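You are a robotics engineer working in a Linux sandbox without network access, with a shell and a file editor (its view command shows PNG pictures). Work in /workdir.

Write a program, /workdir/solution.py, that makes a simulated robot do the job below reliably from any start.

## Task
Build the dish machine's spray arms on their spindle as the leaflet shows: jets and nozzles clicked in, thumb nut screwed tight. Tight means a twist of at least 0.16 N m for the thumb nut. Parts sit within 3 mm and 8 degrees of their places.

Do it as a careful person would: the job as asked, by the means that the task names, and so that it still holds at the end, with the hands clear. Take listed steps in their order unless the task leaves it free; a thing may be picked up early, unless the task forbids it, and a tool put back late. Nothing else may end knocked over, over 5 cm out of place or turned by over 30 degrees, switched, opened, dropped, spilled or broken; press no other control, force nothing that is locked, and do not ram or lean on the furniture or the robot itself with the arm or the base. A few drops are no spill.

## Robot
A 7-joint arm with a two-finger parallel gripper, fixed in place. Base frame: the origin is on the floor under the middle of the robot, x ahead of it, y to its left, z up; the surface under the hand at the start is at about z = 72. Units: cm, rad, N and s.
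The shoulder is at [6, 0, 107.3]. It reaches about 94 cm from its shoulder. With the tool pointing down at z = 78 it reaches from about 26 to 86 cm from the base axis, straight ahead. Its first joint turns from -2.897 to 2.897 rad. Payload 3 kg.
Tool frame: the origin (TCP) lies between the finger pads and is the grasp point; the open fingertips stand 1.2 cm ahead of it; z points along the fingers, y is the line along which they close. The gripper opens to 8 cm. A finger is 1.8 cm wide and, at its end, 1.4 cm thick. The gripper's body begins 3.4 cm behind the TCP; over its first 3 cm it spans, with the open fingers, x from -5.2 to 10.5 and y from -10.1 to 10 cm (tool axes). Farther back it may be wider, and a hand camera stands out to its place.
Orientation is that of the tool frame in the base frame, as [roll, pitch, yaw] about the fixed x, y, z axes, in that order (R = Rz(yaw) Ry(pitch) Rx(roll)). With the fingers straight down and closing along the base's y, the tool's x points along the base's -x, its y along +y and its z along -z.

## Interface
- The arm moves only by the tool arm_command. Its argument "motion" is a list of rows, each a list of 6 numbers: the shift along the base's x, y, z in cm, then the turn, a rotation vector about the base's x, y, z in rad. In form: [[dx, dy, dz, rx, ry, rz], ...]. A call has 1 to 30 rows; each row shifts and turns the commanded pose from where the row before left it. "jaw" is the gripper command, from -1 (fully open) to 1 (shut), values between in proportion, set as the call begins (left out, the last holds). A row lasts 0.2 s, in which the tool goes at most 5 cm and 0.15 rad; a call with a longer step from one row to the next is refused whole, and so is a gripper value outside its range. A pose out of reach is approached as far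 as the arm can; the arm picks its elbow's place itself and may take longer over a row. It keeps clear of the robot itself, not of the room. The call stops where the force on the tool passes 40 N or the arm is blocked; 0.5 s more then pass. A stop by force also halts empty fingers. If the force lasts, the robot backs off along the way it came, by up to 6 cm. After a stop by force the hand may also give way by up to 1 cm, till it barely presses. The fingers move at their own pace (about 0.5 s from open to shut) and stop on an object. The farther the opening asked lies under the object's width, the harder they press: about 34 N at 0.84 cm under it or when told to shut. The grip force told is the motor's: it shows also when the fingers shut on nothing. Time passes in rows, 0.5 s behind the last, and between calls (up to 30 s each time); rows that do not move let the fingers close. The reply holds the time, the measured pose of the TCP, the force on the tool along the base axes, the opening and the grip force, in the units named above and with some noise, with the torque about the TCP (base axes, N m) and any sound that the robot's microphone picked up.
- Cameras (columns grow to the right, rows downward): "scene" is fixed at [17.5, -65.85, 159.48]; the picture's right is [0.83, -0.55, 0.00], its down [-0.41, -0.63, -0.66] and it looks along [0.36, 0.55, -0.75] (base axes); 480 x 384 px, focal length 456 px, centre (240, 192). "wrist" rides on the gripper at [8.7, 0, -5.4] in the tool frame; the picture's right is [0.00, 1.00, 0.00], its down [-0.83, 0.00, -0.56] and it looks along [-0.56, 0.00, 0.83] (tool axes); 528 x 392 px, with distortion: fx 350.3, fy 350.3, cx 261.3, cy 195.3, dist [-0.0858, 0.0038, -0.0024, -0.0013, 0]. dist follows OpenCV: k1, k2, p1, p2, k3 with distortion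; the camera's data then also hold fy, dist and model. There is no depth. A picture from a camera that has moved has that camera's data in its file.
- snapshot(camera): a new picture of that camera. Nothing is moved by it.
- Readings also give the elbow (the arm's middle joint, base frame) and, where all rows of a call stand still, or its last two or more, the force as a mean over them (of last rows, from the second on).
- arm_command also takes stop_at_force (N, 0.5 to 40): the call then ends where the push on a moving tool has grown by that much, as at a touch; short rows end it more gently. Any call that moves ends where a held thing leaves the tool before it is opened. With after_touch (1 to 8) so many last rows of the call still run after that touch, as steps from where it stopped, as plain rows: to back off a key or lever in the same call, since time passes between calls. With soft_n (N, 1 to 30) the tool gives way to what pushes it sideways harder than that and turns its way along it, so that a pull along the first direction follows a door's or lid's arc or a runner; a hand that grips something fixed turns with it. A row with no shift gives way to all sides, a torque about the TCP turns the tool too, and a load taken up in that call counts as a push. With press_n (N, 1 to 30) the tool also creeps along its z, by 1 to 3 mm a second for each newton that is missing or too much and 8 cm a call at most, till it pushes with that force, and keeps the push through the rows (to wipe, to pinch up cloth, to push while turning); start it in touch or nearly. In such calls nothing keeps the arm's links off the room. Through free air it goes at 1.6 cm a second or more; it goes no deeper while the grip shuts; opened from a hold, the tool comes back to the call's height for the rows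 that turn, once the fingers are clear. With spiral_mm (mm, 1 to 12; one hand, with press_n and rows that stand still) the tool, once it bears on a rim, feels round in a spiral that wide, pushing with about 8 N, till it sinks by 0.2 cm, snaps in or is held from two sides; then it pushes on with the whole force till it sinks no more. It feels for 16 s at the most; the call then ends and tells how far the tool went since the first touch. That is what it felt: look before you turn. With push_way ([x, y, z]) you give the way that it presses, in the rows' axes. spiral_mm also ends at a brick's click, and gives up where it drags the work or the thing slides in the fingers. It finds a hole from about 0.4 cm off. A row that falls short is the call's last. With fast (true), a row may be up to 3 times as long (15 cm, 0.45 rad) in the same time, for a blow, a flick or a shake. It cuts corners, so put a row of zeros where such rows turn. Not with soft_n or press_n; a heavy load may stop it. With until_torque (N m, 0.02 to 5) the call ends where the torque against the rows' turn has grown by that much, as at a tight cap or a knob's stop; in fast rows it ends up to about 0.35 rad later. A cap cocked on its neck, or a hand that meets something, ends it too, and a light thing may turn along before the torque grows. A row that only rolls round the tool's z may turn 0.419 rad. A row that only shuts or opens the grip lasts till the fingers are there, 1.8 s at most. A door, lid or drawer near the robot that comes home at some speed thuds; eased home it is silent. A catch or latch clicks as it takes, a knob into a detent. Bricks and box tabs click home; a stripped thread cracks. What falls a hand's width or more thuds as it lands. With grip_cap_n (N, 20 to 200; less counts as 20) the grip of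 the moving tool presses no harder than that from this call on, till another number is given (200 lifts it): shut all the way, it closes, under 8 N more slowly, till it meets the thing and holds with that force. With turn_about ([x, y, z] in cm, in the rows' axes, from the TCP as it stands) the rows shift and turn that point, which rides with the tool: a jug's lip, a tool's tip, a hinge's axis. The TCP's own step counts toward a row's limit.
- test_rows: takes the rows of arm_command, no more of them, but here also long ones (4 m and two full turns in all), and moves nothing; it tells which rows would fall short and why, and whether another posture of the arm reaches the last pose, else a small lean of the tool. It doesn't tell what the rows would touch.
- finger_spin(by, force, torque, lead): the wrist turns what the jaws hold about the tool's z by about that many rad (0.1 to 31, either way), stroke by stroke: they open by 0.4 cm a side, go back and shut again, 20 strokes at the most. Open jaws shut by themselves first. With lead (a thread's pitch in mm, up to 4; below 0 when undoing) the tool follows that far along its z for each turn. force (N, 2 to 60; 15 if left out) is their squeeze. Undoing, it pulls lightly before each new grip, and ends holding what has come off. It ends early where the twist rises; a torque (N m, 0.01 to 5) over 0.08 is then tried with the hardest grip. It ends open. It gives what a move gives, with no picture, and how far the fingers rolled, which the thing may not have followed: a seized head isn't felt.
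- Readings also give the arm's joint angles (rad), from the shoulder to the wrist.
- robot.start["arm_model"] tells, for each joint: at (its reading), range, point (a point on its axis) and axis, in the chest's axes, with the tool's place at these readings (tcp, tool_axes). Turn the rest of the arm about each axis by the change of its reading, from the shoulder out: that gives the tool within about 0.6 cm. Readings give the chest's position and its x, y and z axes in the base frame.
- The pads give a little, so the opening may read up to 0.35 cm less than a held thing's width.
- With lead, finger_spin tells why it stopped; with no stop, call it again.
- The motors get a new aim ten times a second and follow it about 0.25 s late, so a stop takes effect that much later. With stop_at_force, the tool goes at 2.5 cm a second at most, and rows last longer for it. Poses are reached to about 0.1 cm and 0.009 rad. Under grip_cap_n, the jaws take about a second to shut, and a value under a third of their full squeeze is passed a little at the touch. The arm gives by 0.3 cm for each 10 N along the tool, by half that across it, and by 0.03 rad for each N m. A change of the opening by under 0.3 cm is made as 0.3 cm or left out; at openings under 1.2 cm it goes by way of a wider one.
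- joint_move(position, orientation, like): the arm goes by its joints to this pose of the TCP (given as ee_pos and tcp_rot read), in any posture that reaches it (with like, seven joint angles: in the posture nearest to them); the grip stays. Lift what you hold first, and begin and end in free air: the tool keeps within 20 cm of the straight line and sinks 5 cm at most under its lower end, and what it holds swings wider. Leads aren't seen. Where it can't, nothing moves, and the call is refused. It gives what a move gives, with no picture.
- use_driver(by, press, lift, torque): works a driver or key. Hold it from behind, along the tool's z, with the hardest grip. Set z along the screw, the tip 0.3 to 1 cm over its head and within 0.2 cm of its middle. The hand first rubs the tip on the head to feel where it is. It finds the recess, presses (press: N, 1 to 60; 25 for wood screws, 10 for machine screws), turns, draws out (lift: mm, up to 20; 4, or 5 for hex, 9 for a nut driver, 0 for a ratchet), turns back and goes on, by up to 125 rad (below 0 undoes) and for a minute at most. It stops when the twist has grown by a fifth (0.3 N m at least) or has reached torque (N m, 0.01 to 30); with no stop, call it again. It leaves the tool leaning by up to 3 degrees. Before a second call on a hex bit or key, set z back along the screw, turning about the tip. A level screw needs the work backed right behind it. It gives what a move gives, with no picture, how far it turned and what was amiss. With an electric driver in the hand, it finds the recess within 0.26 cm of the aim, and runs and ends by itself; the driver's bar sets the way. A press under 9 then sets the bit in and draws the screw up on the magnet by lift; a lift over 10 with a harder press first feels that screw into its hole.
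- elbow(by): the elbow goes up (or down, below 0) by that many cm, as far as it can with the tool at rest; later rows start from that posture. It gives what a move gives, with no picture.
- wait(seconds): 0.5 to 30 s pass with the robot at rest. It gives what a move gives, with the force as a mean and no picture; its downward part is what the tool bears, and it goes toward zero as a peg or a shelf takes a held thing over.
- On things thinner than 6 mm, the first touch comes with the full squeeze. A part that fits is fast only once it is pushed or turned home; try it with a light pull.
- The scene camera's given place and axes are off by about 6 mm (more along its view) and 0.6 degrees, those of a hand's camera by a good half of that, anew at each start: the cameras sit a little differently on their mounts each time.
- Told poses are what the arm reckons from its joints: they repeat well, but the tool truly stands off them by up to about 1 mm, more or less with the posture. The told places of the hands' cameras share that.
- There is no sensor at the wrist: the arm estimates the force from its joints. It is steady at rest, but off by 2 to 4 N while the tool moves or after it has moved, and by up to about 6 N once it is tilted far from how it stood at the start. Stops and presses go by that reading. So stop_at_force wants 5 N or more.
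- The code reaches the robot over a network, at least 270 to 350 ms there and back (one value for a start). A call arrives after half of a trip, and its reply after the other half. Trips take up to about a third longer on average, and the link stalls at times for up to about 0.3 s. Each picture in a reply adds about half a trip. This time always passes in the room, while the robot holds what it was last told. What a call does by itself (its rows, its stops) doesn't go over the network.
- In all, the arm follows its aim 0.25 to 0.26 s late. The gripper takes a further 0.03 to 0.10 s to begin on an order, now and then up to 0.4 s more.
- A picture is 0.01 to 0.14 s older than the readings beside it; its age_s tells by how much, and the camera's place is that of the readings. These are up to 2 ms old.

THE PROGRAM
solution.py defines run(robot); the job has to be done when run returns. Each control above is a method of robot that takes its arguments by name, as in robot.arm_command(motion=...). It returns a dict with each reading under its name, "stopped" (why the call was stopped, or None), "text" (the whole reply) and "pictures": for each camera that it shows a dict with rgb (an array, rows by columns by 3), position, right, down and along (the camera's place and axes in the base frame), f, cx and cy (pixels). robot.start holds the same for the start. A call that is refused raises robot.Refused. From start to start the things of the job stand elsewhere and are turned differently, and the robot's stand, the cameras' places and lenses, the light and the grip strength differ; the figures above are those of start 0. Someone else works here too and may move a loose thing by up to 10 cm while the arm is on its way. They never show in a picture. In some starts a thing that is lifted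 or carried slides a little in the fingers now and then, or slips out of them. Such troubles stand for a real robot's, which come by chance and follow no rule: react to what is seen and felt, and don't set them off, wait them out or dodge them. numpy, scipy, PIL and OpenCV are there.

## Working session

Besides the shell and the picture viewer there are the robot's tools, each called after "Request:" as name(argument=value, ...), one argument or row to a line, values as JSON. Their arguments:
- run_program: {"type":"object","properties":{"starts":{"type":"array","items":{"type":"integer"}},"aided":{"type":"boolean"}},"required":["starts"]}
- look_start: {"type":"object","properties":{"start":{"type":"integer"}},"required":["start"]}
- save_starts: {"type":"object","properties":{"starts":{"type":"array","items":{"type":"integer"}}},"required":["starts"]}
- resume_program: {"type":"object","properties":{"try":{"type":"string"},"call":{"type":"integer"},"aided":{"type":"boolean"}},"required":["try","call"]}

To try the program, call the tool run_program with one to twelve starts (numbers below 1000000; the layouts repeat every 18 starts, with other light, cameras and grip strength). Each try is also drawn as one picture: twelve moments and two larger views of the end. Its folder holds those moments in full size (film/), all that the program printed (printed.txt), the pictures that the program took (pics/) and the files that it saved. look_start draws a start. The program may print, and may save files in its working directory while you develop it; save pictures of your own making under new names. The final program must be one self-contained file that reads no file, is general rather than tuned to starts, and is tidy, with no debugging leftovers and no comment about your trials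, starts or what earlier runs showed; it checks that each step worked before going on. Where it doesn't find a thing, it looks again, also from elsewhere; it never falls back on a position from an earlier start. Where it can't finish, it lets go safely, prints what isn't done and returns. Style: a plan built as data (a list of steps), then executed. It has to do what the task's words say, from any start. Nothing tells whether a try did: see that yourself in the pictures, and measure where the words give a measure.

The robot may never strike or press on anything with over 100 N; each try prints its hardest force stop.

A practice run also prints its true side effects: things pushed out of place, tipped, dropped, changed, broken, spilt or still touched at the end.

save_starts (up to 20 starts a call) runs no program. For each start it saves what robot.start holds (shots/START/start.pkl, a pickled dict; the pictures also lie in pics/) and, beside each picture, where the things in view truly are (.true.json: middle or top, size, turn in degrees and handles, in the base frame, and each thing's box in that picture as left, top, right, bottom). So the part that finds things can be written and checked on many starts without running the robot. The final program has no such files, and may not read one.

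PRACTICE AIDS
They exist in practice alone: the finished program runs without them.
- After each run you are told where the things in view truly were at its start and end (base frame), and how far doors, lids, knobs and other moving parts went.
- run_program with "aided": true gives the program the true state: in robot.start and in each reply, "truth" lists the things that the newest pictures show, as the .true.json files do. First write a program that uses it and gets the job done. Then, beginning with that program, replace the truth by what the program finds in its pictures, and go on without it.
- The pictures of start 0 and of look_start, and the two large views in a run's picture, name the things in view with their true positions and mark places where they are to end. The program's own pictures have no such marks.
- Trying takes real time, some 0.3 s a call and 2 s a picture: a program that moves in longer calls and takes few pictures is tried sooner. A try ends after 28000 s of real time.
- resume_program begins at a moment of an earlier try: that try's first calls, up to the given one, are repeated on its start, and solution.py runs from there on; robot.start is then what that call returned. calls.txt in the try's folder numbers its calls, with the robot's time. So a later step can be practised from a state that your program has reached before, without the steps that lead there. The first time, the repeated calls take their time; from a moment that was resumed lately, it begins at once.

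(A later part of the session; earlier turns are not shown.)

```bash
cd /workdir && wc -l src/* && cat src/f_job.py
```

```text
  262 src/a_shapes.py
  337 src/b_vision.py
  290 src/c_world.py
  294 src/d_arm.py
  327 src/e_plan.py
  523 src/f_job.py
 2033 total


# --------------------------------------------------------------------- job

# Places of the hand for looking over the table: (distance, bearing from the middle of the work).
SWEEPS = [[(48, -27), (48, 0), (48, 27), (68, 24), (68, 0), (68, -24)],
          [(66, -48), (44, -54), (36, -18), (36, 18), (44, 54), (66, 48), (76, 14), (76, -14)]]
HOSTS = {"red jet": "wash arm", "blue jet": "wash arm", "nozzle": "rinse arm"}
# The kinds of part that are fetched while one arm, or both, stand on the spindle.
LATER = {"red jet": 1, "blue jet": 1, "spacer": 1, "rinse arm": 1, "nozzle": 2, "washer": 2, "nut": 2}
FEELERS = [0 * X] + [0.14 * level(k * 60 * DEG) for k in (0, 3, 1, 4, 2, 5)]
DITHER = (0, 0, 0.08, -0.08, 0, 0.15, -0.15)
LEAD_MM, TIGHT_NM = 1.25, 0.24


class Job:
    """The steps of the work. Each checks its result and raises Hitch if it has to be tried again."""

    def __init__(self, robot):
        self.hand, self.world = Hand(robot), World()
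        self.planner = Planner(self.hand, self.world)
        scene = robot.start["pictures"]["scene"]
        eye, along = np.array(scene["position"]), np.array(scene["along"])
        self.ahead = bearing(eye + along * (TABLE - eye[2]) / along[2])
        self.held = None
        self.top = TABLE + BOSS
        self.heading = 0.0
        self.ghosts = []
        self.searches = self.misses = 0

    @property
    def axis(self):
        return self.world.one("spindle").at[:3, 3]

    def on_spindle(self, height, heading=0.0):
        return pose((*self.axis[:2], height), spin(Z * heading))

    def to_come(self, kind):
        """The arms that are not on the spindle yet but will be when a part of this kind is fetched."""
        return self.ghosts[len(self.world.arms()):LATER.get(kind, 0)]

    def move(self, goal):
        if self.held:
            self.hand.travel(goal, self.planner.obstacles(self.held.part), (self.held.part.shape, self.held.hold))
        else:
            self.hand.travel(goal, self.planner.obstacles() if self.world.all("leaflet") else None)

    # Looking

    def views_from(self, tools):
        """Pictures from those of the poses that the hand can get to."""
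        views = []
        for tool in tools:
            with contextlib.suppress(Hitch):
                self.move(tool)
                self.hand.open(OPEN)
                views.append(self.hand.look())
        return views

    def views_of(self, points, distance):
        self.free_hand()
        views = []
        for point in points:
            tool = self.planner.viewpoint(point, distance, views)
            views += self.views_from([] if tool is None else [tool])
        return views

    def sweep(self, places):
        """Pictures from high over the table; each search has them from a little elsewhere."""
        self.free_hand()
        aside = 9 * math.sin(2.4 * self.searches)
        headings = [self.ahead + (degrees + aside) * DEG for _, degrees in places]
        return self.views_from([pose(reach * level(heading) + Z * (TABLE + 32), hand_axes(heading, -15 * DEG))
                                for (reach, _), heading in zip(places, headings)])

    def survey(self):
        """Finds the camera's true place on the hand, the table and all things on it."""
        world, eye = self.world, self.hand.eye
        if not len(world.bare):
            views = self.sweep(SWEEPS[0])
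            if not views:
                raise Hitch("the hand does not get over the table")
            calibrate(eye, views)
            for view in views:
                view.layers.clear()
            world.map_table(views)
            world.read(views, small=False)
            true_up(eye, views, [thing for thing in world.things if thing.kind != "leaflet"])
            world.read(views)
        self.search()

    def search(self):
        """Looks for what is missing: where it was last seen, round there, then all over the table."""
        world, last = self.world, self.world.last_seen
        rounds = [] if last is None else [[last, last], [last + 15 * level(k * math.pi / 2) for k in range(4)]]
        for points in rounds:
            if world.missing():
                self._read(self.views_of(points, 33))
        for places in SWEEPS:
            if world.missing():
                self.searches += 1
                self._read(self.sweep(places))
        if world.missing():
            raise Hitch("not found: " + ", ".join(world.missing()))

    def _read(self, views):
        if views:
            self.world.map_table(views)
            if self.world.arms():
                self.world.follow_arms(views)
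            self.world.read(views)

    def study(self, part):
        """Looks at a loose part closely from several sides."""
        self.recognise(part, self.views_of([part.middle] * 3, 20 if part.small else 28))
        part.studied = True

    def recognise(self, part, views):
        if not self.world.recognise(part, views):
            self.world.lose(part, part.middle)
            raise Hitch(f"the {part.kind} is not where it was")

    def measure_spindle(self):
        """Finds the spindle's axis exactly, and from its bolts the heading that the wash arm is to have."""
        spindle = self.world.one("spindle")
        views = self.views_of([self.axis + 5 * Z] * 2, 24)
        views = [view.without([thing for thing in self.world.things if thing.small]) for view in views]
        spindle.at = fit(views, SPINDLE, spindle.at, [0.5, 0.5, 0.02, 1e-3, 1e-3, 1e-3], FINE)
        if edge_score(views, SPINDLE, spindle.at) < 0.4:
            raise Hitch("the spindle does not show clearly")
        upright = bearing(self.world.one("leaflet").at[:3, 1])
        self.heading = max(upright + np.arange(-44, 45) * DEG,
                           key=lambda heading: edge_score(views, BOLTS, self.on_spindle(TABLE, heading)))
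        spindle.at = self.on_spindle(TABLE, self.heading)

    # Taking and laying down

    def plan_grip(self, part, to_fit, near=None):
        grip = to_fit and self.planner.grip(part, True, near=near)
        return grip or self.planner.grip(part, False, near=near)

    def uncover(self, part):
        """Moves another part away, or turns the arms, so that the fingers can get at a part."""
        world, planner = self.world, self.planner
        for other in sorted(world.things, key=lambda other: norm(other.middle - part.middle))[1:7]:
            if (other.shape.band and not other.fitted and planner.grip(part, False, without=[other])
                    and planner.grip(other, False)):
                self.take(other, to_fit=False)
                return self.lay()
        arms, across = world.arms(), bearing(part.middle - self.axis) + math.pi / 2
        settings = itertools.product(*[[bearing(arm.at[:3, 0]), *(across + np.array([0, 25, -25, 50, -50]) * DEG)]
                                       for arm in arms])
        for headings in settings:
            with world.supposing([(arm, self.on_spindle(arm.rest, heading)) for arm, heading in zip(arms, headings)]):
                grip = planner.grip(part, False)
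            if grip:
                return self.set_arms(headings, 6 * DEG)

    def take(self, part, to_fit=True):
        """Picks a part up: so that it can be fitted if that is asked and possible, else just to move it."""
        hand = self.hand
        grip = self.plan_grip(part, to_fit)
        if not part.studied and (grip is None or grip.cost > 4 or part.shape is NUT):
            self.study(part)
            grip = self.plan_grip(part, to_fit)
        if grip is None:
            part.studied = False
            self.uncover(part)
            grip = self.plan_grip(part, to_fit)
        views = []
        for lift in (10, 3.5, 3.5, 3.5):
            if grip is None:
                raise Hitch(f"there is no way to grip the {part.kind}")
            hand.open(min(grip.opening, hand.opening))
            self.move(shifted(grip.tool, Z * lift))
            hand.open(grip.opening)
            views.append(hand.look())
            self.world.follow_arms(views[-1:])
            self.recognise(part, views)
            before, grip = grip.tool, self.plan_grip(part, to_fit, grip.tool)
            if grip and lift < 5 and norm(turn_between(before, grip.tool)) < 0.3:
                break
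        else:
            raise Hitch(f"no grip on the {part.kind} holds good on a closer look")
        self.close_on(grip)
        hand.rise(5, 1.0)
        self.look_at_hold()

    def close_on(self, grip):
        hand, part = self.hand, grip.part
        hand.open(grip.opening)
        hand.line(shifted(grip.tool, Z * 3))
        hand.aim = hand.measured
        if not hand.feel(grip.tool, 8) and hand.measured[2, 3] > grip.tool[2, 3] + 0.25:
            part.studied = False
            raise Hitch(f"the fingers met something on their way to the {part.kind}")
        hand.open(0)
        if not 0.6 * min(grip.width, part.shape.width) < hand.gap < grip.width + 0.4:
            hand.open(grip.opening)
            part.studied = False
            raise Hitch(f"the fingers did not close on the {part.kind} as they should")
        grip.hold = shifted(grip.hold, apply(inv(hand.measured), grip.tool[:3, 3]) * (1, 0, 1))
        self.held, self.misses = grip, 0

    def check_hold(self):
        if self.hand.gap < 0.2:
            part, self.held = self.held.part, None
            self.world.lose(part, self.hand.measured[:3, 3])
            raise Hitch(f"the {part.kind} has slipped out of the fingers")

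    def look_at_hold(self):
        """Measures how the part lies in the fingers now; gives the picture and the part as it shows there."""
        view = self.hand.look()
        self.check_hold()
        held = self.held
        held.part.score, held.hold = fit_held(view, held.part.shape, held.hold)
        return view, Thing(held.part.kind, view.tool @ held.hold)

    def holds_well(self):
        """Whether the held part lies in the fingers so that it can be fitted."""
        shape, hold = self.held.part.shape, self.held.hold
        return (abs(hold[1, 2]) < 0.1 and abs(self.hand.gap - shape.width) < 0.45 and self.misses < 4
                and fitting_cost(shape, hold, lenient=0.2)[0] < np.inf)

    def let_go(self, play=1.2):
        self.hand.open(max(self.held.width, self.hand.gap) + play)
        self.held = None

    def lay(self):
        """Lays the held part on a bare place of the table, from where it is easy to fit."""
        hand, held = self.hand, self.held
        part, extra = held.part, self.to_come(held.part.kind)
        tool = self.planner.spot(held, extra)
        tool = self.planner.spot(held, extra, choosy=False) if tool is None else tool
        if tool is None:
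            raise Hitch(f"there is no place to lay the {part.kind}")
        self.move(shifted(tool, Z * 4))
        self.look_at_hold()
        tool = pose((*tool[:2, 3], 0), spin(Z * bearing(np.cross(tool[:3, 1], Z)))) @ laying(part.shape, held.hold)[1]
        hand.line(shifted(tool, Z * 2))
        hand.feel(tool, 6, 0.2)
        self.check_hold()
        part.at, part.studied = at_rest(part.shape, hand.measured @ held.hold), False
        self.let_go()
        hand.rise(6)

    def free_hand(self):
        if self.held:
            self.lay()

    def fetch(self, kind):
        """Gets a part of a kind into the hand so that it can be fitted, by way of the table if need be."""
        for _ in range(5):
            if self.held and self.held.part.kind == kind and self.holds_well():
                return self.held
            self.free_hand()
            if not self.world.loose(kind):
                self.search()
            self.take(min(self.world.loose(kind), key=lambda part: norm(part.middle - self.hand.aim[:3, 3])))
        raise Hitch(f"the {kind} does not come to lie so that it can be fitted")

    def make_room(self):
        """Picks the headings at which the arms are filled, and moves the parts away that they would cover."""
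        world = self.world
        self.ghosts = self.ghosts or self.planner.working_arms()
        for kind in LATER:
            for _ in range(3 * KINDS[kind][2]):
                self.free_hand()
                self.search()
                covered = [part for part in world.loose(kind) if norm((part.middle - self.axis)[:2]) < 32
                           and self.planner.grip(part, True, self.to_come(kind)) is None]
                if not covered:
                    break
                self.take(min(covered, key=lambda part: norm(part.middle - self.hand.aim[:3, 3])), to_fit=False)
        self.free_hand()

    # Turning the arms

    def set_arms(self, headings, within):
        """Turns the fitted arms, the lower one first, till they stand at these headings."""
        arms = self.world.arms()
        for _ in range(8):
            self.world.follow_arms(self.views_of([self.axis + 8 * Z], 32))
            turns = [(arm, wrap(heading - bearing(arm.at[:3, 0]), math.pi)) for arm, heading in zip(arms, headings)]
            turns = [(arm, turn) for arm, turn in turns if abs(turn) > within]
            if not turns:
                return
            options = [(arm, angle) for arm, turn in turns
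                       for angle in (turn, turn - math.copysign(math.pi, turn), turn / 2)]
            for arm, angle in options + [(arms[-1], math.pi / 4), (arms[-1], -math.pi / 4)]:
                way = self.planner.turning(arm, angle)
                if way:
                    self.turn(arm, angle, way)
                    break
        raise Hitch("the arms do not come to their headings")

    def turn(self, arm, angle, way):
        hand, bar = self.hand, arm.shape.bar
        hand.open(bar + 1.6)
        self.move(shifted(way[0], 5 * Z))
        if not hand.feel(way[0], 8):
            raise Hitch(f"the fingers met something on their way to the {arm.kind}")
        hand.open(bar + 0.3)
        hand.glide(way[1:] + way[-1:] * 3)
        hand.open(bar + 1.6)
        self.world.place(arm, arm.at @ pose(axes=spin(Z * angle)))
        hand.rise(8)

    def cross_arms(self):
        """Turns the arms to the headings that the leaflet shows."""
        self.set_arms([self.heading, self.heading + math.pi / 2], 3 * DEG)

    # Fitting

    def over_tip(self, spins=ROUND, heading=0.0):
        """Brings the held part just over the spindle's tip; gives the pose at which it meets the tip."""
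        hand, held, spindle = self.hand, self.held, self.world.one("spindle")
        seat = self.on_spindle(TABLE + TIP - 0.5, heading)
        tool = self.planner.threading(held, seat, spins)
        tool = self.planner.threading(held, seat) if tool is None else tool
        if tool is None:
            self.lay()
            raise Hitch(f"the {held.part.kind} can't be brought over the spindle as it is held")
        self.move(shifted(tool, Z * 2.7))
        view, shown = self.look_at_hold()
        if not self.holds_well():
            raise Hitch(f"the {held.part.kind} has slid in the fingers")
        views = [view.without([shown] + self.world.fitted())]
        at = fit(views, SPINDLE, spindle.at, [0.03, 0.03, 0.02, 1e-3, 1e-3, 1e-3], FINE[1:])
        tool = aligned(tool, held.hold, shifted(at, Z * TIP))
        hand.line(shifted(tool, Z * 1.2), 1.0)
        hand.creep(shifted(tool, Z * 0.5))
        hand.aim = hand.measured
        return tool

    def feel_in(self, tool, depth, enough):
        """Lowers the held part by depth, feeling round where it catches; False unless it sinks by enough."""
        hand = self.hand
        for aside in FEELERS:
            start = shifted(tool, aside)
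            if aside.any():
                hand.creep(shifted(start, Z * min(0.3, hand.measured[2, 3] + 0.25 - tool[2, 3])))
            hand.feel(shifted(start, -depth * Z), 8, 0.2)
            self.check_hold()
            if hand.measured[2, 3] < tool[2, 3] - enough:
                return True
        return False

    def thread(self, kind):
        """Slips a ring or an arm over the spindle and lets it down onto the stack."""
        hand, world = self.hand, self.world
        held = self.fetch(kind)
        part = held.part
        ghosts = [ghost for ghost in self.ghosts if ghost.kind == kind]
        tool = self.over_tip((0, math.pi), bearing(ghosts[0].at[:3, 0])) if ghosts else self.over_tip()
        obstacles = self.planner.obstacles(part)
        depth = TABLE + TIP - self.top
        depth = next((down - 0.1 for down in np.arange(1.6, depth, 0.1)
                      if obstacles.body(shifted(tool, -down * Z)) < 0.3
                      or obstacles.fingers(shifted(tool, -down * Z), held.width + 1) < 0.05), depth)
        if not self.feel_in(tool, depth, min(depth - 0.25, TIP - SHOULDER + 0.5)):
            hand.line(shifted(tool, 1.5 * Z))
            self.misses += 2
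            raise Hitch(f"the {kind} caught on the spindle")
        seat = self.on_spindle(self.top, bearing((hand.measured @ held.hold)[:3, 0]))
        self.let_go()
        part.at, part.rest, part.fitted = seat, self.top, True
        hand.line(shifted(tool, 3 * Z))
        hand.open(OPEN)
        if not self.sits(part, [hand.look()]) and not self.sits(part, self.views_of([part.middle] * 2, 20)):
            world.lose(part, self.axis)
            raise Hitch(f"the {kind} does not show in its place")
        self.top += part.shape.high[2]

    def sits(self, part, views):
        """Whether the pictures show a fitted part in its place."""
        self.world.follow_arms(views)
        above = [thing for thing in self.world.fitted() if thing.at[2, 3] > part.at[2, 3] + 0.1]
        views = [view.without(above) for view in views]
        at = fit(views, part.shape, part.at, [0.1, 0.1, 0.15, 0.03, 0.03, 0.02], FINE)
        part.score = agreement(views, part.shape, at, part.colour)
        return part.score > 0.33 and norm((at - part.at)[:3, 3]) < 0.3

    def plug(self, kind, reach):
        """Clicks a jet or a nozzle into the socket at this reach along its arm."""
        hand, world = self.hand, self.world
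        arm = world.one(HOSTS[kind])
        if self.planner.reaches(arm, reach) == np.inf:
            self.set_arms([bearing(ghost.at[:3, 0]) for ghost in self.ghosts], 4 * DEG)
        part = self.fetch(kind).part
        stem = -part.shape.low[2]
        tool = self.over_socket(arm, reach)
        hand.heard = ""
        for force in (13, 20, 28):
            hand.feel(shifted(tool, -Z * (stem + TIPPING * abs(reach) + 0.6)), force, 0.1)
            self.check_hold()
            if "snap" in hand.heard or not self.over_mouth(arm, reach):
                break
        hand.aim = hand.measured
        if "snap" not in hand.heard:
            hand.line(shifted(hand.aim, Z * (tool[2, 3] + 1.0 - hand.aim[2, 3])), 0.3)
            self.misses += 1
            raise Hitch(f"the {kind} did not click in")
        self.let_go()
        hand.line(shifted(hand.aim, Z * 1.5), 0.3)
        hand.line(shifted(tool, Z * 2.2), 1.0)
        part.at, part.host, part.fitted = arm.at @ pose((reach, 0, arm.shape.seat)), arm, True
        self.sits(part, [hand.look()])

    def over_socket(self, arm, reach):
        """Brings the held part's stem just over a socket; gives the pose at which its end meets the mouth."""
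        hand, held, world = self.hand, self.held, self.world
        for up in (5.0, 1.9, 1.9, 1.9):
            found = self.planner.plugging(held, arm, reach)
            if found is None:
                self.lay()
                raise Hitch(f"the socket for the {held.part.kind} is out of reach")
            planned, tool = mouth(arm, reach), found[1]
            self.move(shifted(hovering(tool), Z * (up - 1.9)))
            view, shown = self.look_at_hold()
            world.follow_arms([view], [shown])
            if not self.holds_well():
                raise Hitch(f"the {held.part.kind} has slid in the fingers")
            if up < 2 and norm((mouth(arm, reach) - planned)[:3, 3]) < 0.6:
                break
        views = [view.without([shown] + world.riders(arm))]
        guess = arm.at @ pose((reach, 0, arm.shape.seat))
        seen = fit(views, arm.shape.socket, guess, [0.1, 0.1, 0.002, 1e-3, 1e-3, 5e-3], FINE)
        dither = DITHER[self.misses % len(DITHER)] * unit(tool[:3, 2] * (1, 1, 0))
        target = shifted(mouth(arm, reach), (seen - guess)[:3, 3] + dither)
        tool = aligned(tool, held.hold @ pose(held.part.shape.low * Z), target)
        hand.line(shifted(tool, Z * 1.0), 1.5)
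        for up in (0.6, 0.25):
            hand.creep(shifted(tool, Z * up))
        hand.aim = hand.measured
        return tool

    def over_mouth(self, arm, reach):
        """Whether the arm, tipped by the push, has stayed under the held stem."""
        view, held = self.hand.look(), self.held
        shown = Thing(held.part.kind, view.tool @ held.hold)
        views = [view.without([shown])]
        edge = math.copysign(1.4, reach) * X

        def tipped_arm(heading):
            return self.on_spindle(arm.rest, heading) @ nudged(np.eye(4), np.r_[0, 0, 0, Y * TIPPING * np.sign(reach)], edge)
        under = bearing((shown.at[:3, 3] - self.axis) * reach)
        asides = np.arange(-1.5, 1.51, 0.1)
        scores = [edge_score(views, arm.shape, tipped_arm(under + aside / abs(reach))) for aside in asides]
        self.aside = asides[np.argmax(scores)], max(scores)
        return abs(self.aside[0]) < 0.35

    def screw(self):
        """Starts the nut on the thread and turns it tight."""
        hand = self.hand
        held = self.fetch("nut")
        tool = self.over_tip()
        hand.feel(shifted(tool, -0.6 * Z), 5, 0.08)
        for _ in range(4):
            reply = hand.call("finger_spin", by=31, force=15, torque=TIGHT_NM, lead=LEAD_MM)
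            hand.look()
            if reply["stopped"]:
                break
        hand.aim, part = hand.measured, held.part
        hand.opening = None
        self.let_go(2.0)
        part.at, part.fitted = self.on_spindle(self.top), True
        hand.rise(4)
        hand.open(OPEN)
        self.sits(part, [hand.look()])

    def recover(self):
        """Gets the hand clear after a hitch."""
        hand = self.hand
        hand.aim = hand.measured
        with contextlib.suppress(Hitch):
            if self.held:
                self.check_hold()
        with contextlib.suppress(Hitch):
            if hand.aim[2, 3] < TABLE + 25:
                hand.rise(4)


PLAN = [
    ("find the parts", Job.survey),
    ("measure the spindle", Job.measure_spindle),
    ("clear the space round the spindle", Job.make_room),
    ("bearing on the spindle", Job.thread, "bearing"),
    ("wash arm on the spindle", Job.thread, "wash arm"),
    ("first blue jet in an inner socket", Job.plug, "blue jet", 6.5),
    ("second blue jet in an inner socket", Job.plug, "blue jet", -6.5),
    ("first red jet in an outer socket", Job.plug, "red jet", -12.5),
    ("second red jet in an outer socket", Job.plug, "red jet", 12.5),
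    ("spacer on the spindle", Job.thread, "spacer"),
    ("rinse arm on the spindle", Job.thread, "rinse arm"),
    ("first nozzle in the rinse arm", Job.plug, "nozzle", 5.5),
    ("second nozzle in the rinse arm", Job.plug, "nozzle", -5.5),
    ("third nozzle in the rinse arm", Job.plug, "nozzle", -11.0),
    ("fourth nozzle in the rinse arm", Job.plug, "nozzle", 11.0),
    ("washer on the spindle", Job.thread, "washer"),
    ("arms crossed", Job.cross_arms),
    ("thumb nut screwed tight", Job.screw),
    ("arms still crossed", Job.cross_arms),
]
TRIES = 8


def run(robot):
    job = Job(robot)
    for index, (name, action, *arguments) in enumerate(PLAN):
        for _ in range(TRIES):
            try:
                action(job, *arguments)
                break
            except Hitch as hitch:
                print(f"{name}: {hitch}")
                job.recover()
        else:
            with contextlib.suppress(Hitch):
                job.free_hand()
            print("Not done: " + "; ".join(step[0] for step in PLAN[index:]))
            return
    print("The spray arms are built.")
```

```bash
cd /workdir && cat src/d_arm.py
```

```text
# --------------------------------------------------------------------- arm

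class Hitch(Exception):
    """Something did not go as planned; the step can be tried again."""


class Chain:
    """The arm's joints, for many postures at once."""

    def __init__(self, start):
        model, chest = start["arm_model"], np.array(start["chest position"])
        self.rest, (self.low, self.high) = np.array(model["at"]), np.array(model["range"]).T
        self.pivots, self.axes = np.array(model["point"]) + chest, unit(model["axis"])
        left, _, right = np.linalg.svd(np.array(model["tool_axes"]).T)
        self.tool = pose(model["tcp"] + chest, left @ right)
        self.cross = np.array([np.cross(np.eye(3), axis) for axis in self.axes])

    def forward(self, joints):
        """The tool's poses, and the pivots and axes of the joints."""
        T = np.tile(np.eye(4), (len(joints), 1, 1))
        pivots, axes = [], []
        for turn, pivot, axis, cross in zip((joints - self.rest).T[..., None, None], self.pivots, self.axes, self.cross):
            pivots.append(T[:, :3, :3] @ pivot + T[:, :3, 3])
            axes.append(T[:, :3, :3] @ axis)
            T[:, :3, :3] = T[:, :3, :3] @ (np.eye(3) + np.sin(turn) * cross + (1 - np.cos(turn)) * cross @ cross)
            T[:, :3, 3] = pivots[-1] - T[:, :3, :3] @ pivot
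        return T @ self.tool, np.stack(pivots, 1), np.stack(axes, 1)

    def approach(self, goals, joints, rounds, margin=0.0, upright=0.0):
        """Moves the joints towards the goals by the least turns; gives them and what is left to go."""
        low, high = self.low + margin, self.high - margin
        for count in range(rounds + 1):
            tools, pivots, axes = self.forward(joints)
            error = np.c_[(goals[:, :3, 3] - tools[:, :3, 3]) / 40,
                          Rotation.from_matrix(goals[:, :3, :3] @ tools[:, :3, :3].transpose(0, 2, 1)).as_rotvec()]
            if count == rounds:
                return joints, norm(error, axis=1)
            slopes = np.concatenate([np.cross(axes, tools[:, None, :3, 3] - pivots) / 40, axes], 2)
            wish = -joints * np.eye(7)[2] * upright * (count < rounds - 8)
            error -= np.einsum("nij,ni->nj", slopes, wish)
            free = np.ones(joints.shape)
            for _ in range(2):
                some = slopes * free[..., None]
                pull = np.linalg.solve(some.transpose(0, 2, 1) @ some + 1e-3 * np.eye(6), error[..., None])
                step = (some @ pull)[..., 0] + wish
                free[((joints <= low) & (step < 0)) | ((joints >= high) & (step > 0))] = 0
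            joints = np.clip(joints + step * np.minimum(1, 0.35 / (abs(step).max(1, keepdims=True) + 1e-9)), low, high)

    def postures(self, goals, present):
        """The best posture for each pose, and its strain: 0 is easy, infinite is out of reach."""
        goals = np.asarray(goals)
        wrists = goals[:, :3, 3] - 21 * goals[:, :3, 2]
        base = np.arctan2(wrists[:, 1], wrists[:, 0])
        heading = np.arctan2(-goals[:, 0, 1], goals[:, 1, 1])
        seeds = [np.tile(present, (len(goals), 1))]
        for swing, lap in ((0, 0), (0, 1), (1.9, 0), (-1.9, 0)):
            roll = wrap(base - heading - 0.75 * swing + 0.8) - 0.8
            roll = roll - lap * np.sign(roll + 0.8) * 2 * math.pi
            seeds.append(np.column_stack(np.broadcast_arrays(base, 0.5, 0, 1.8, swing, 1.0, roll)))
        seeds = np.clip(np.concatenate(seeds), self.low, self.high)
        joints, error = self.approach(np.tile(goals, (5, 1, 1)), seeds, 32, margin=0.12, upright=0.3)
        room = np.minimum(joints - self.low, self.high - joints)
        strain = (ramp(room, 0.5, 0.1).sum(1) + 2 * ramp(joints[:, 3], 1.1, 0.6) + 2 * ramp(abs(joints[:, 2]), 0.2, 1.4)
                  + ramp(joints[:, 5], 0.5, 0.1))
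        strain = np.where((error < 0.004) & (joints[:, 3] > 0.6) & (abs(joints[:, 2]) < 1.3), strain, np.inf)
        best = (strain + 0.15 * norm(joints - present, axis=1)).reshape(5, -1).argmin(0) * len(goals) + np.arange(len(goals))
        return joints[best], strain[best]


# The gripper's body, the camera and the last links, as boxes in the tool frame or the camera's.
BODY = np.array([((-2.1, -10.2, -6.4), (2.1, 10.2, -3.4)), ((-3.2, -10.2, -10.6), (3.2, 10.2, -6.4)),
                 ((-5.2, -1.8, -8.2), (-2, 1.8, -4.2)), ((2, -1.5, -10), (8.5, 1.5, -6.8)),
                 ((-4.6, -9, -16), (4.6, 4.6, -10.6)), ((-5.2, -5.2, -29), (5.2, 5.2, -16))])
CAMERA_BODY = np.array([((-1.5, -1.4, -2.7), (1.5, 1.4, 0.1))])
BODY_CORNERS = np.vstack([*corners_of(BODY), apply(MOUNT, corners_of(CAMERA_BODY)[0])])


def box_distance(points, boxes):
    if not len(points):
        return 99.0
    outside = np.maximum(boxes[:, None, 0] - points, points - boxes[:, None, 1])
    worst = outside.max(-1)
    return worst.min() if worst.min() < 0 else norm(np.maximum(outside, 0), axis=-1).min()


class Obstacles:
    """Everything that the hand must keep clear of, as points, besides the table and the wall."""

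    PEGS = np.array([(x, y, 2.55) for x in (-4, 4) for y in (-2.8, 2.8)])
    RIB = np.array([(x, y, -0.02) for x in (-0.4, 0.4) for y in np.arange(-2.4, 2.5, 0.4)])

    def __init__(self, things, without=()):
        clouds = [apply(thing.at, thing.shape.skin) for thing in things if thing not in without]
        for rack in (thing for thing in things if thing.kind == "rack"):
            clouds.append(apply(rack.at, self.PEGS))
            clouds += [apply(pose(thing.middle - 0.2 * Z, rack.at[:3, :3]), self.RIB) for thing in things
                       if thing.kind == "washer" and norm(thing.middle - rack.middle) < 9 and not thing.fitted]
        clouds += [apply(thing.at, BOLTS.skin) for thing in things if thing.kind == "spindle"]
        self.points = np.concatenate(clouds)
        self.tree = cKDTree(self.points)
        self.leaflet = next(thing.at for thing in things if thing.kind == "leaflet")
        self.board = self.points[self.points[:, 2] > TABLE + 3][::4]

    def _room(self, points):
        return min(points[:, 2].min() - TABLE, 17 - apply(inv(self.leaflet), points)[:, 0].max())

    def fingers(self, tool, gap, with_table=True):
        boxes = finger_boxes(gap) + np.outer((0, 1), 0.05 * Z)
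        near = self.points[self.tree.query_ball_point(tool[:3, 3], gap / 2 + 6.5)]
        room = box_distance(apply(inv(tool), near), boxes)
        return min(room, self._room(apply(tool, np.vstack(corners_of(boxes))))) if with_table else room

    def body(self, tool):
        corners = apply(tool, BODY_CORNERS)
        near = self.points[((self.points > corners.min(0) - 2) & (self.points < corners.max(0) + 2)).all(1)]
        local = apply(inv(tool), near)
        return min(box_distance(local, BODY), box_distance(apply(inv(MOUNT), local), CAMERA_BODY), self._room(corners))

    def links(self, pivots):
        spine = np.linspace(pivots[3], pivots[5], 8)
        return min(norm(self.board - spine[:, None], axis=2).min(), self._room(spine)) - 8

    def load(self, shape, T):
        points = apply(T, shape.skin[::2])
        return min(self.tree.query(points, distance_upper_bound=5)[0].min() - 0.3, self._room(points))

    def hand(self, tool, gap, held=None):
        """The least room round the hand and what it holds, given as (shape, pose in the tool)."""
        room = min(self.fingers(tool, gap), self.body(tool))
        return min(room, self.load(held[0], tool @ held[1])) if held else room


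def steps_between(a, b, stride=4.0, swing=0.13):
    shift, turn = b[:3, 3] - a[:3, 3], turn_between(a, b)
    count = max(1, math.ceil(max(norm(shift) / stride, norm(turn) / swing)))
    return [nudged(a, np.r_[shift, turn] * k / count) for k in range(1, count + 1)]


class Hand:
    """Moves the tool. Rows add up on the commanded pose, so that pose is kept here as aim."""

    def __init__(self, robot):
        self.robot, self.reply = robot, robot.start
        self.chain, self.eye = Chain(robot.start), Eye()
        self.aim, self.opening = self.measured, OPEN
        self.heard = ""

    @property
    def measured(self):
        return pose(self.reply["ee_pos"], Rotation.from_euler("xyz", self.reply["tcp_rot"]).as_matrix())

    @property
    def joints(self):
        return np.array(self.reply["joint angles"])

    @property
    def gap(self):
        return self.reply["finger_gap"]

    def call(self, control, **arguments):
        try:
            self.reply = getattr(self.robot, control)(**arguments)
        except self.robot.Refused as refusal:
            raise Hitch(f"{control} was refused: {refusal}")
        self.heard += "".join(line for line in self.reply["text"].splitlines() if line.startswith("heard"))
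        return self.reply

    def rows(self, poses):
        return [np.r_[b[:3, 3] - a[:3, 3], turn_between(a, b)].tolist() for a, b in zip([self.aim] + poses, poses)]

    def follow(self, poses, **options):
        """Runs through the poses, one to a row; False if it was stopped on the way."""
        for first in range(0, len(poses), 30):
            batch = poses[first:first + 30]
            reply = self.call("arm_command", motion=self.rows(batch), **options)
            if reply["stopped"] or "out of reach" in reply["text"]:
                self.aim = self.measured
                return False
            self.aim = batch[-1]
        return True

    def glide(self, poses):
        """A move through free air, which ends at rest."""
        if not self.follow(poses + poses[-1:] * 2):
            raise Hitch(f"the arm did not get through: {self.reply['stopped'] or 'out of reach'}")
        off = np.r_[self.aim[:3, 3] - self.measured[:3, 3], turn_between(self.measured, self.aim)]
        if norm(off[:3]) > 0.25 or norm(off[3:]) > 0.016:
            goal, self.aim = self.aim, self.measured
            self.follow(steps_between(self.aim, goal) + [goal] * 2)

    def line(self, goal, stride=4.0):
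        self.glide(steps_between(self.aim, goal, stride))

    def creep(self, goal):
        """A short move that also makes up for how far the tool stands off its aim."""
        self.aim = self.measured
        self.line(goal, 0.5)

    def rise(self, by, stride=2.0):
        self.line(shifted(self.aim, Z * by), stride)

    def feel(self, goal, force, stride=0.3):
        """Goes straight for the goal; False if the push grew by that force before it."""
        return self.follow(steps_between(self.aim, goal, stride) + [goal], stop_at_force=force)

    def open(self, width):
        width = float(np.clip(width, 0, OPEN))
        if width != self.opening:
            self.opening = width
            self.call("arm_command", motion=[[0.0] * 6], jaw=1 - 2 * width / OPEN)

    def look(self):
        picture = self.robot.snapshot(camera="wrist")["pictures"]["wrist"]
        return View(picture, OPEN if self.opening == OPEN else self.gap, self.eye)

    def route(self, goal, posture, obstacles, held):
        """A way to the goal that goes up, across and down, no higher than it has to; None if there is none."""
        start = self.aim
        low = max(start[2, 3], goal[2, 3])
        for height, detour in ((0, 0), (3, 0), (6, 0), (9, 0), (13, 0), (18, 0), (13, 15), (25, 15)):
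            if height and low + height > TABLE + 40:
                continue
            up, over = [shifted(end, Z * (low + height - end[2, 3])) for end in (start, goal)]
            across = self._crossing(up, over, posture, detour)
            way = (steps_between(start, up) + [up] if up[2, 3] > start[2, 3] + 0.01 else []) + across
            way += [over] + steps_between(over, goal) if over[2, 3] > goal[2, 3] + 0.01 else []
            if obstacles is None or self._passes(way, obstacles, held):
                return way
        return None

    def _crossing(self, a, b, posture, detour):
        """Straight from a to b, turning as the joints would on their own shortest way."""
        shares = np.linspace(0, 1, 40)[:, None]
        first = self.chain.approach(a[None], self.joints[None], 10)[0]
        last = self.chain.approach(b[None], posture[None], 10)[0]
        poses = self.chain.forward(first + shares * (last - first))[0]
        slip_a, slip_b = turn_between(poses[0], a), turn_between(poses[-1], b)
        inward = -unit((a + b)[:3, 3] * (1, 1, 0)) * detour
        way, previous = [], a
        for T, (share,) in zip(poses, shares):
            T = pose(a[:3, 3] + share * (b - a)[:3, 3] + inward * math.sin(math.pi * share),
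                     spin((1 - share) * slip_a + share * slip_b) @ T[:3, :3])
            if share == 1 or norm((T - previous)[:3, 3]) > 2.8 or norm(turn_between(previous, T)) > 0.09:
                way += steps_between(previous, T, 4.8, 0.145)
                previous = T
        return way

    def _passes(self, way, obstacles, held):
        """Whether the joints can follow a way, with room that may be scant only near its ends."""
        joints, previous, gap = self.joints[None], self.aim, max(self.gap, 1.0)
        ends = [(end, min(obstacles.hand(end, gap, held), 0.6) - 0.15) for end in (self.aim, way[-1])]
        for T in way:
            for between in steps_between(previous, T, 2.5, 0.1):
                wanted = min(room + 0.15 * norm((between - end)[:2, 3]) + norm(turn_between(end, between))
                             for end, room in ends)
                if obstacles.hand(between, gap, held) < min(wanted, 1.2):
                    return False
            joints, error = self.chain.approach(T[None], joints, 5, margin=0.02)
            if error[0] > 0.02 or obstacles.links(self.chain.forward(joints)[1][0]) < 1:
                return False
            previous = T
        return True

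    def travel(self, goal, obstacles, held=None):
        """Goes to a pose by a clear way, and lifts the elbow there if it has sunk."""
        (posture,), (strain,) = self.chain.postures([goal], self.joints)
        if strain == np.inf or (obstacles and obstacles.hand(goal, max(self.gap, 1.0), held) < -0.2):
            raise Hitch("the hand has no room or no reach where it is to go")
        way = self.route(goal, posture, obstacles, held)
        if way is None:
            self.unwind(goal, posture)
            way = self.route(goal, posture, obstacles, held)
        if way is None:
            raise Hitch("there is no clear way for the hand")
        self.glide(way)
        sunk = self.chain.forward(posture[None])[1][0, 3, 2] - self.reply["elbow"][2]
        if sunk > 2:
            self.call("elbow", by=float(sunk))
            self.creep(goal)

    def unwind(self, goal, posture):
        """Goes high over the table and there, by the joints, into a posture like the one wanted at the goal."""
        self.follow(steps_between(self.aim, shifted(self.aim, Z * max(0, TABLE + 36 - self.aim[2, 3]))))
        if self.measured[2, 3] < TABLE + 24:
            raise Hitch("the hand does not get high enough to change the arm's posture")
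        outward = unit(goal[:3, 3] * (1, 1, 0))
        stations = np.array([pose(reach * outward + Z * (TABLE + 36), goal[:3, :3]) for reach in (56, 62, 50, 68, 44)])
        joints, error = self.chain.approach(stations, np.tile(posture, (len(stations), 1)), 30, 0.1, 0.3)
        best = (error > 0.004).argmin()
        self.call("joint_move", position=stations[best, :3, 3].tolist(), like=joints[best].tolist(),
                  orientation=Rotation.from_matrix(goal[:3, :3]).as_euler("xyz").tolist())
        self.aim = self.measured
```

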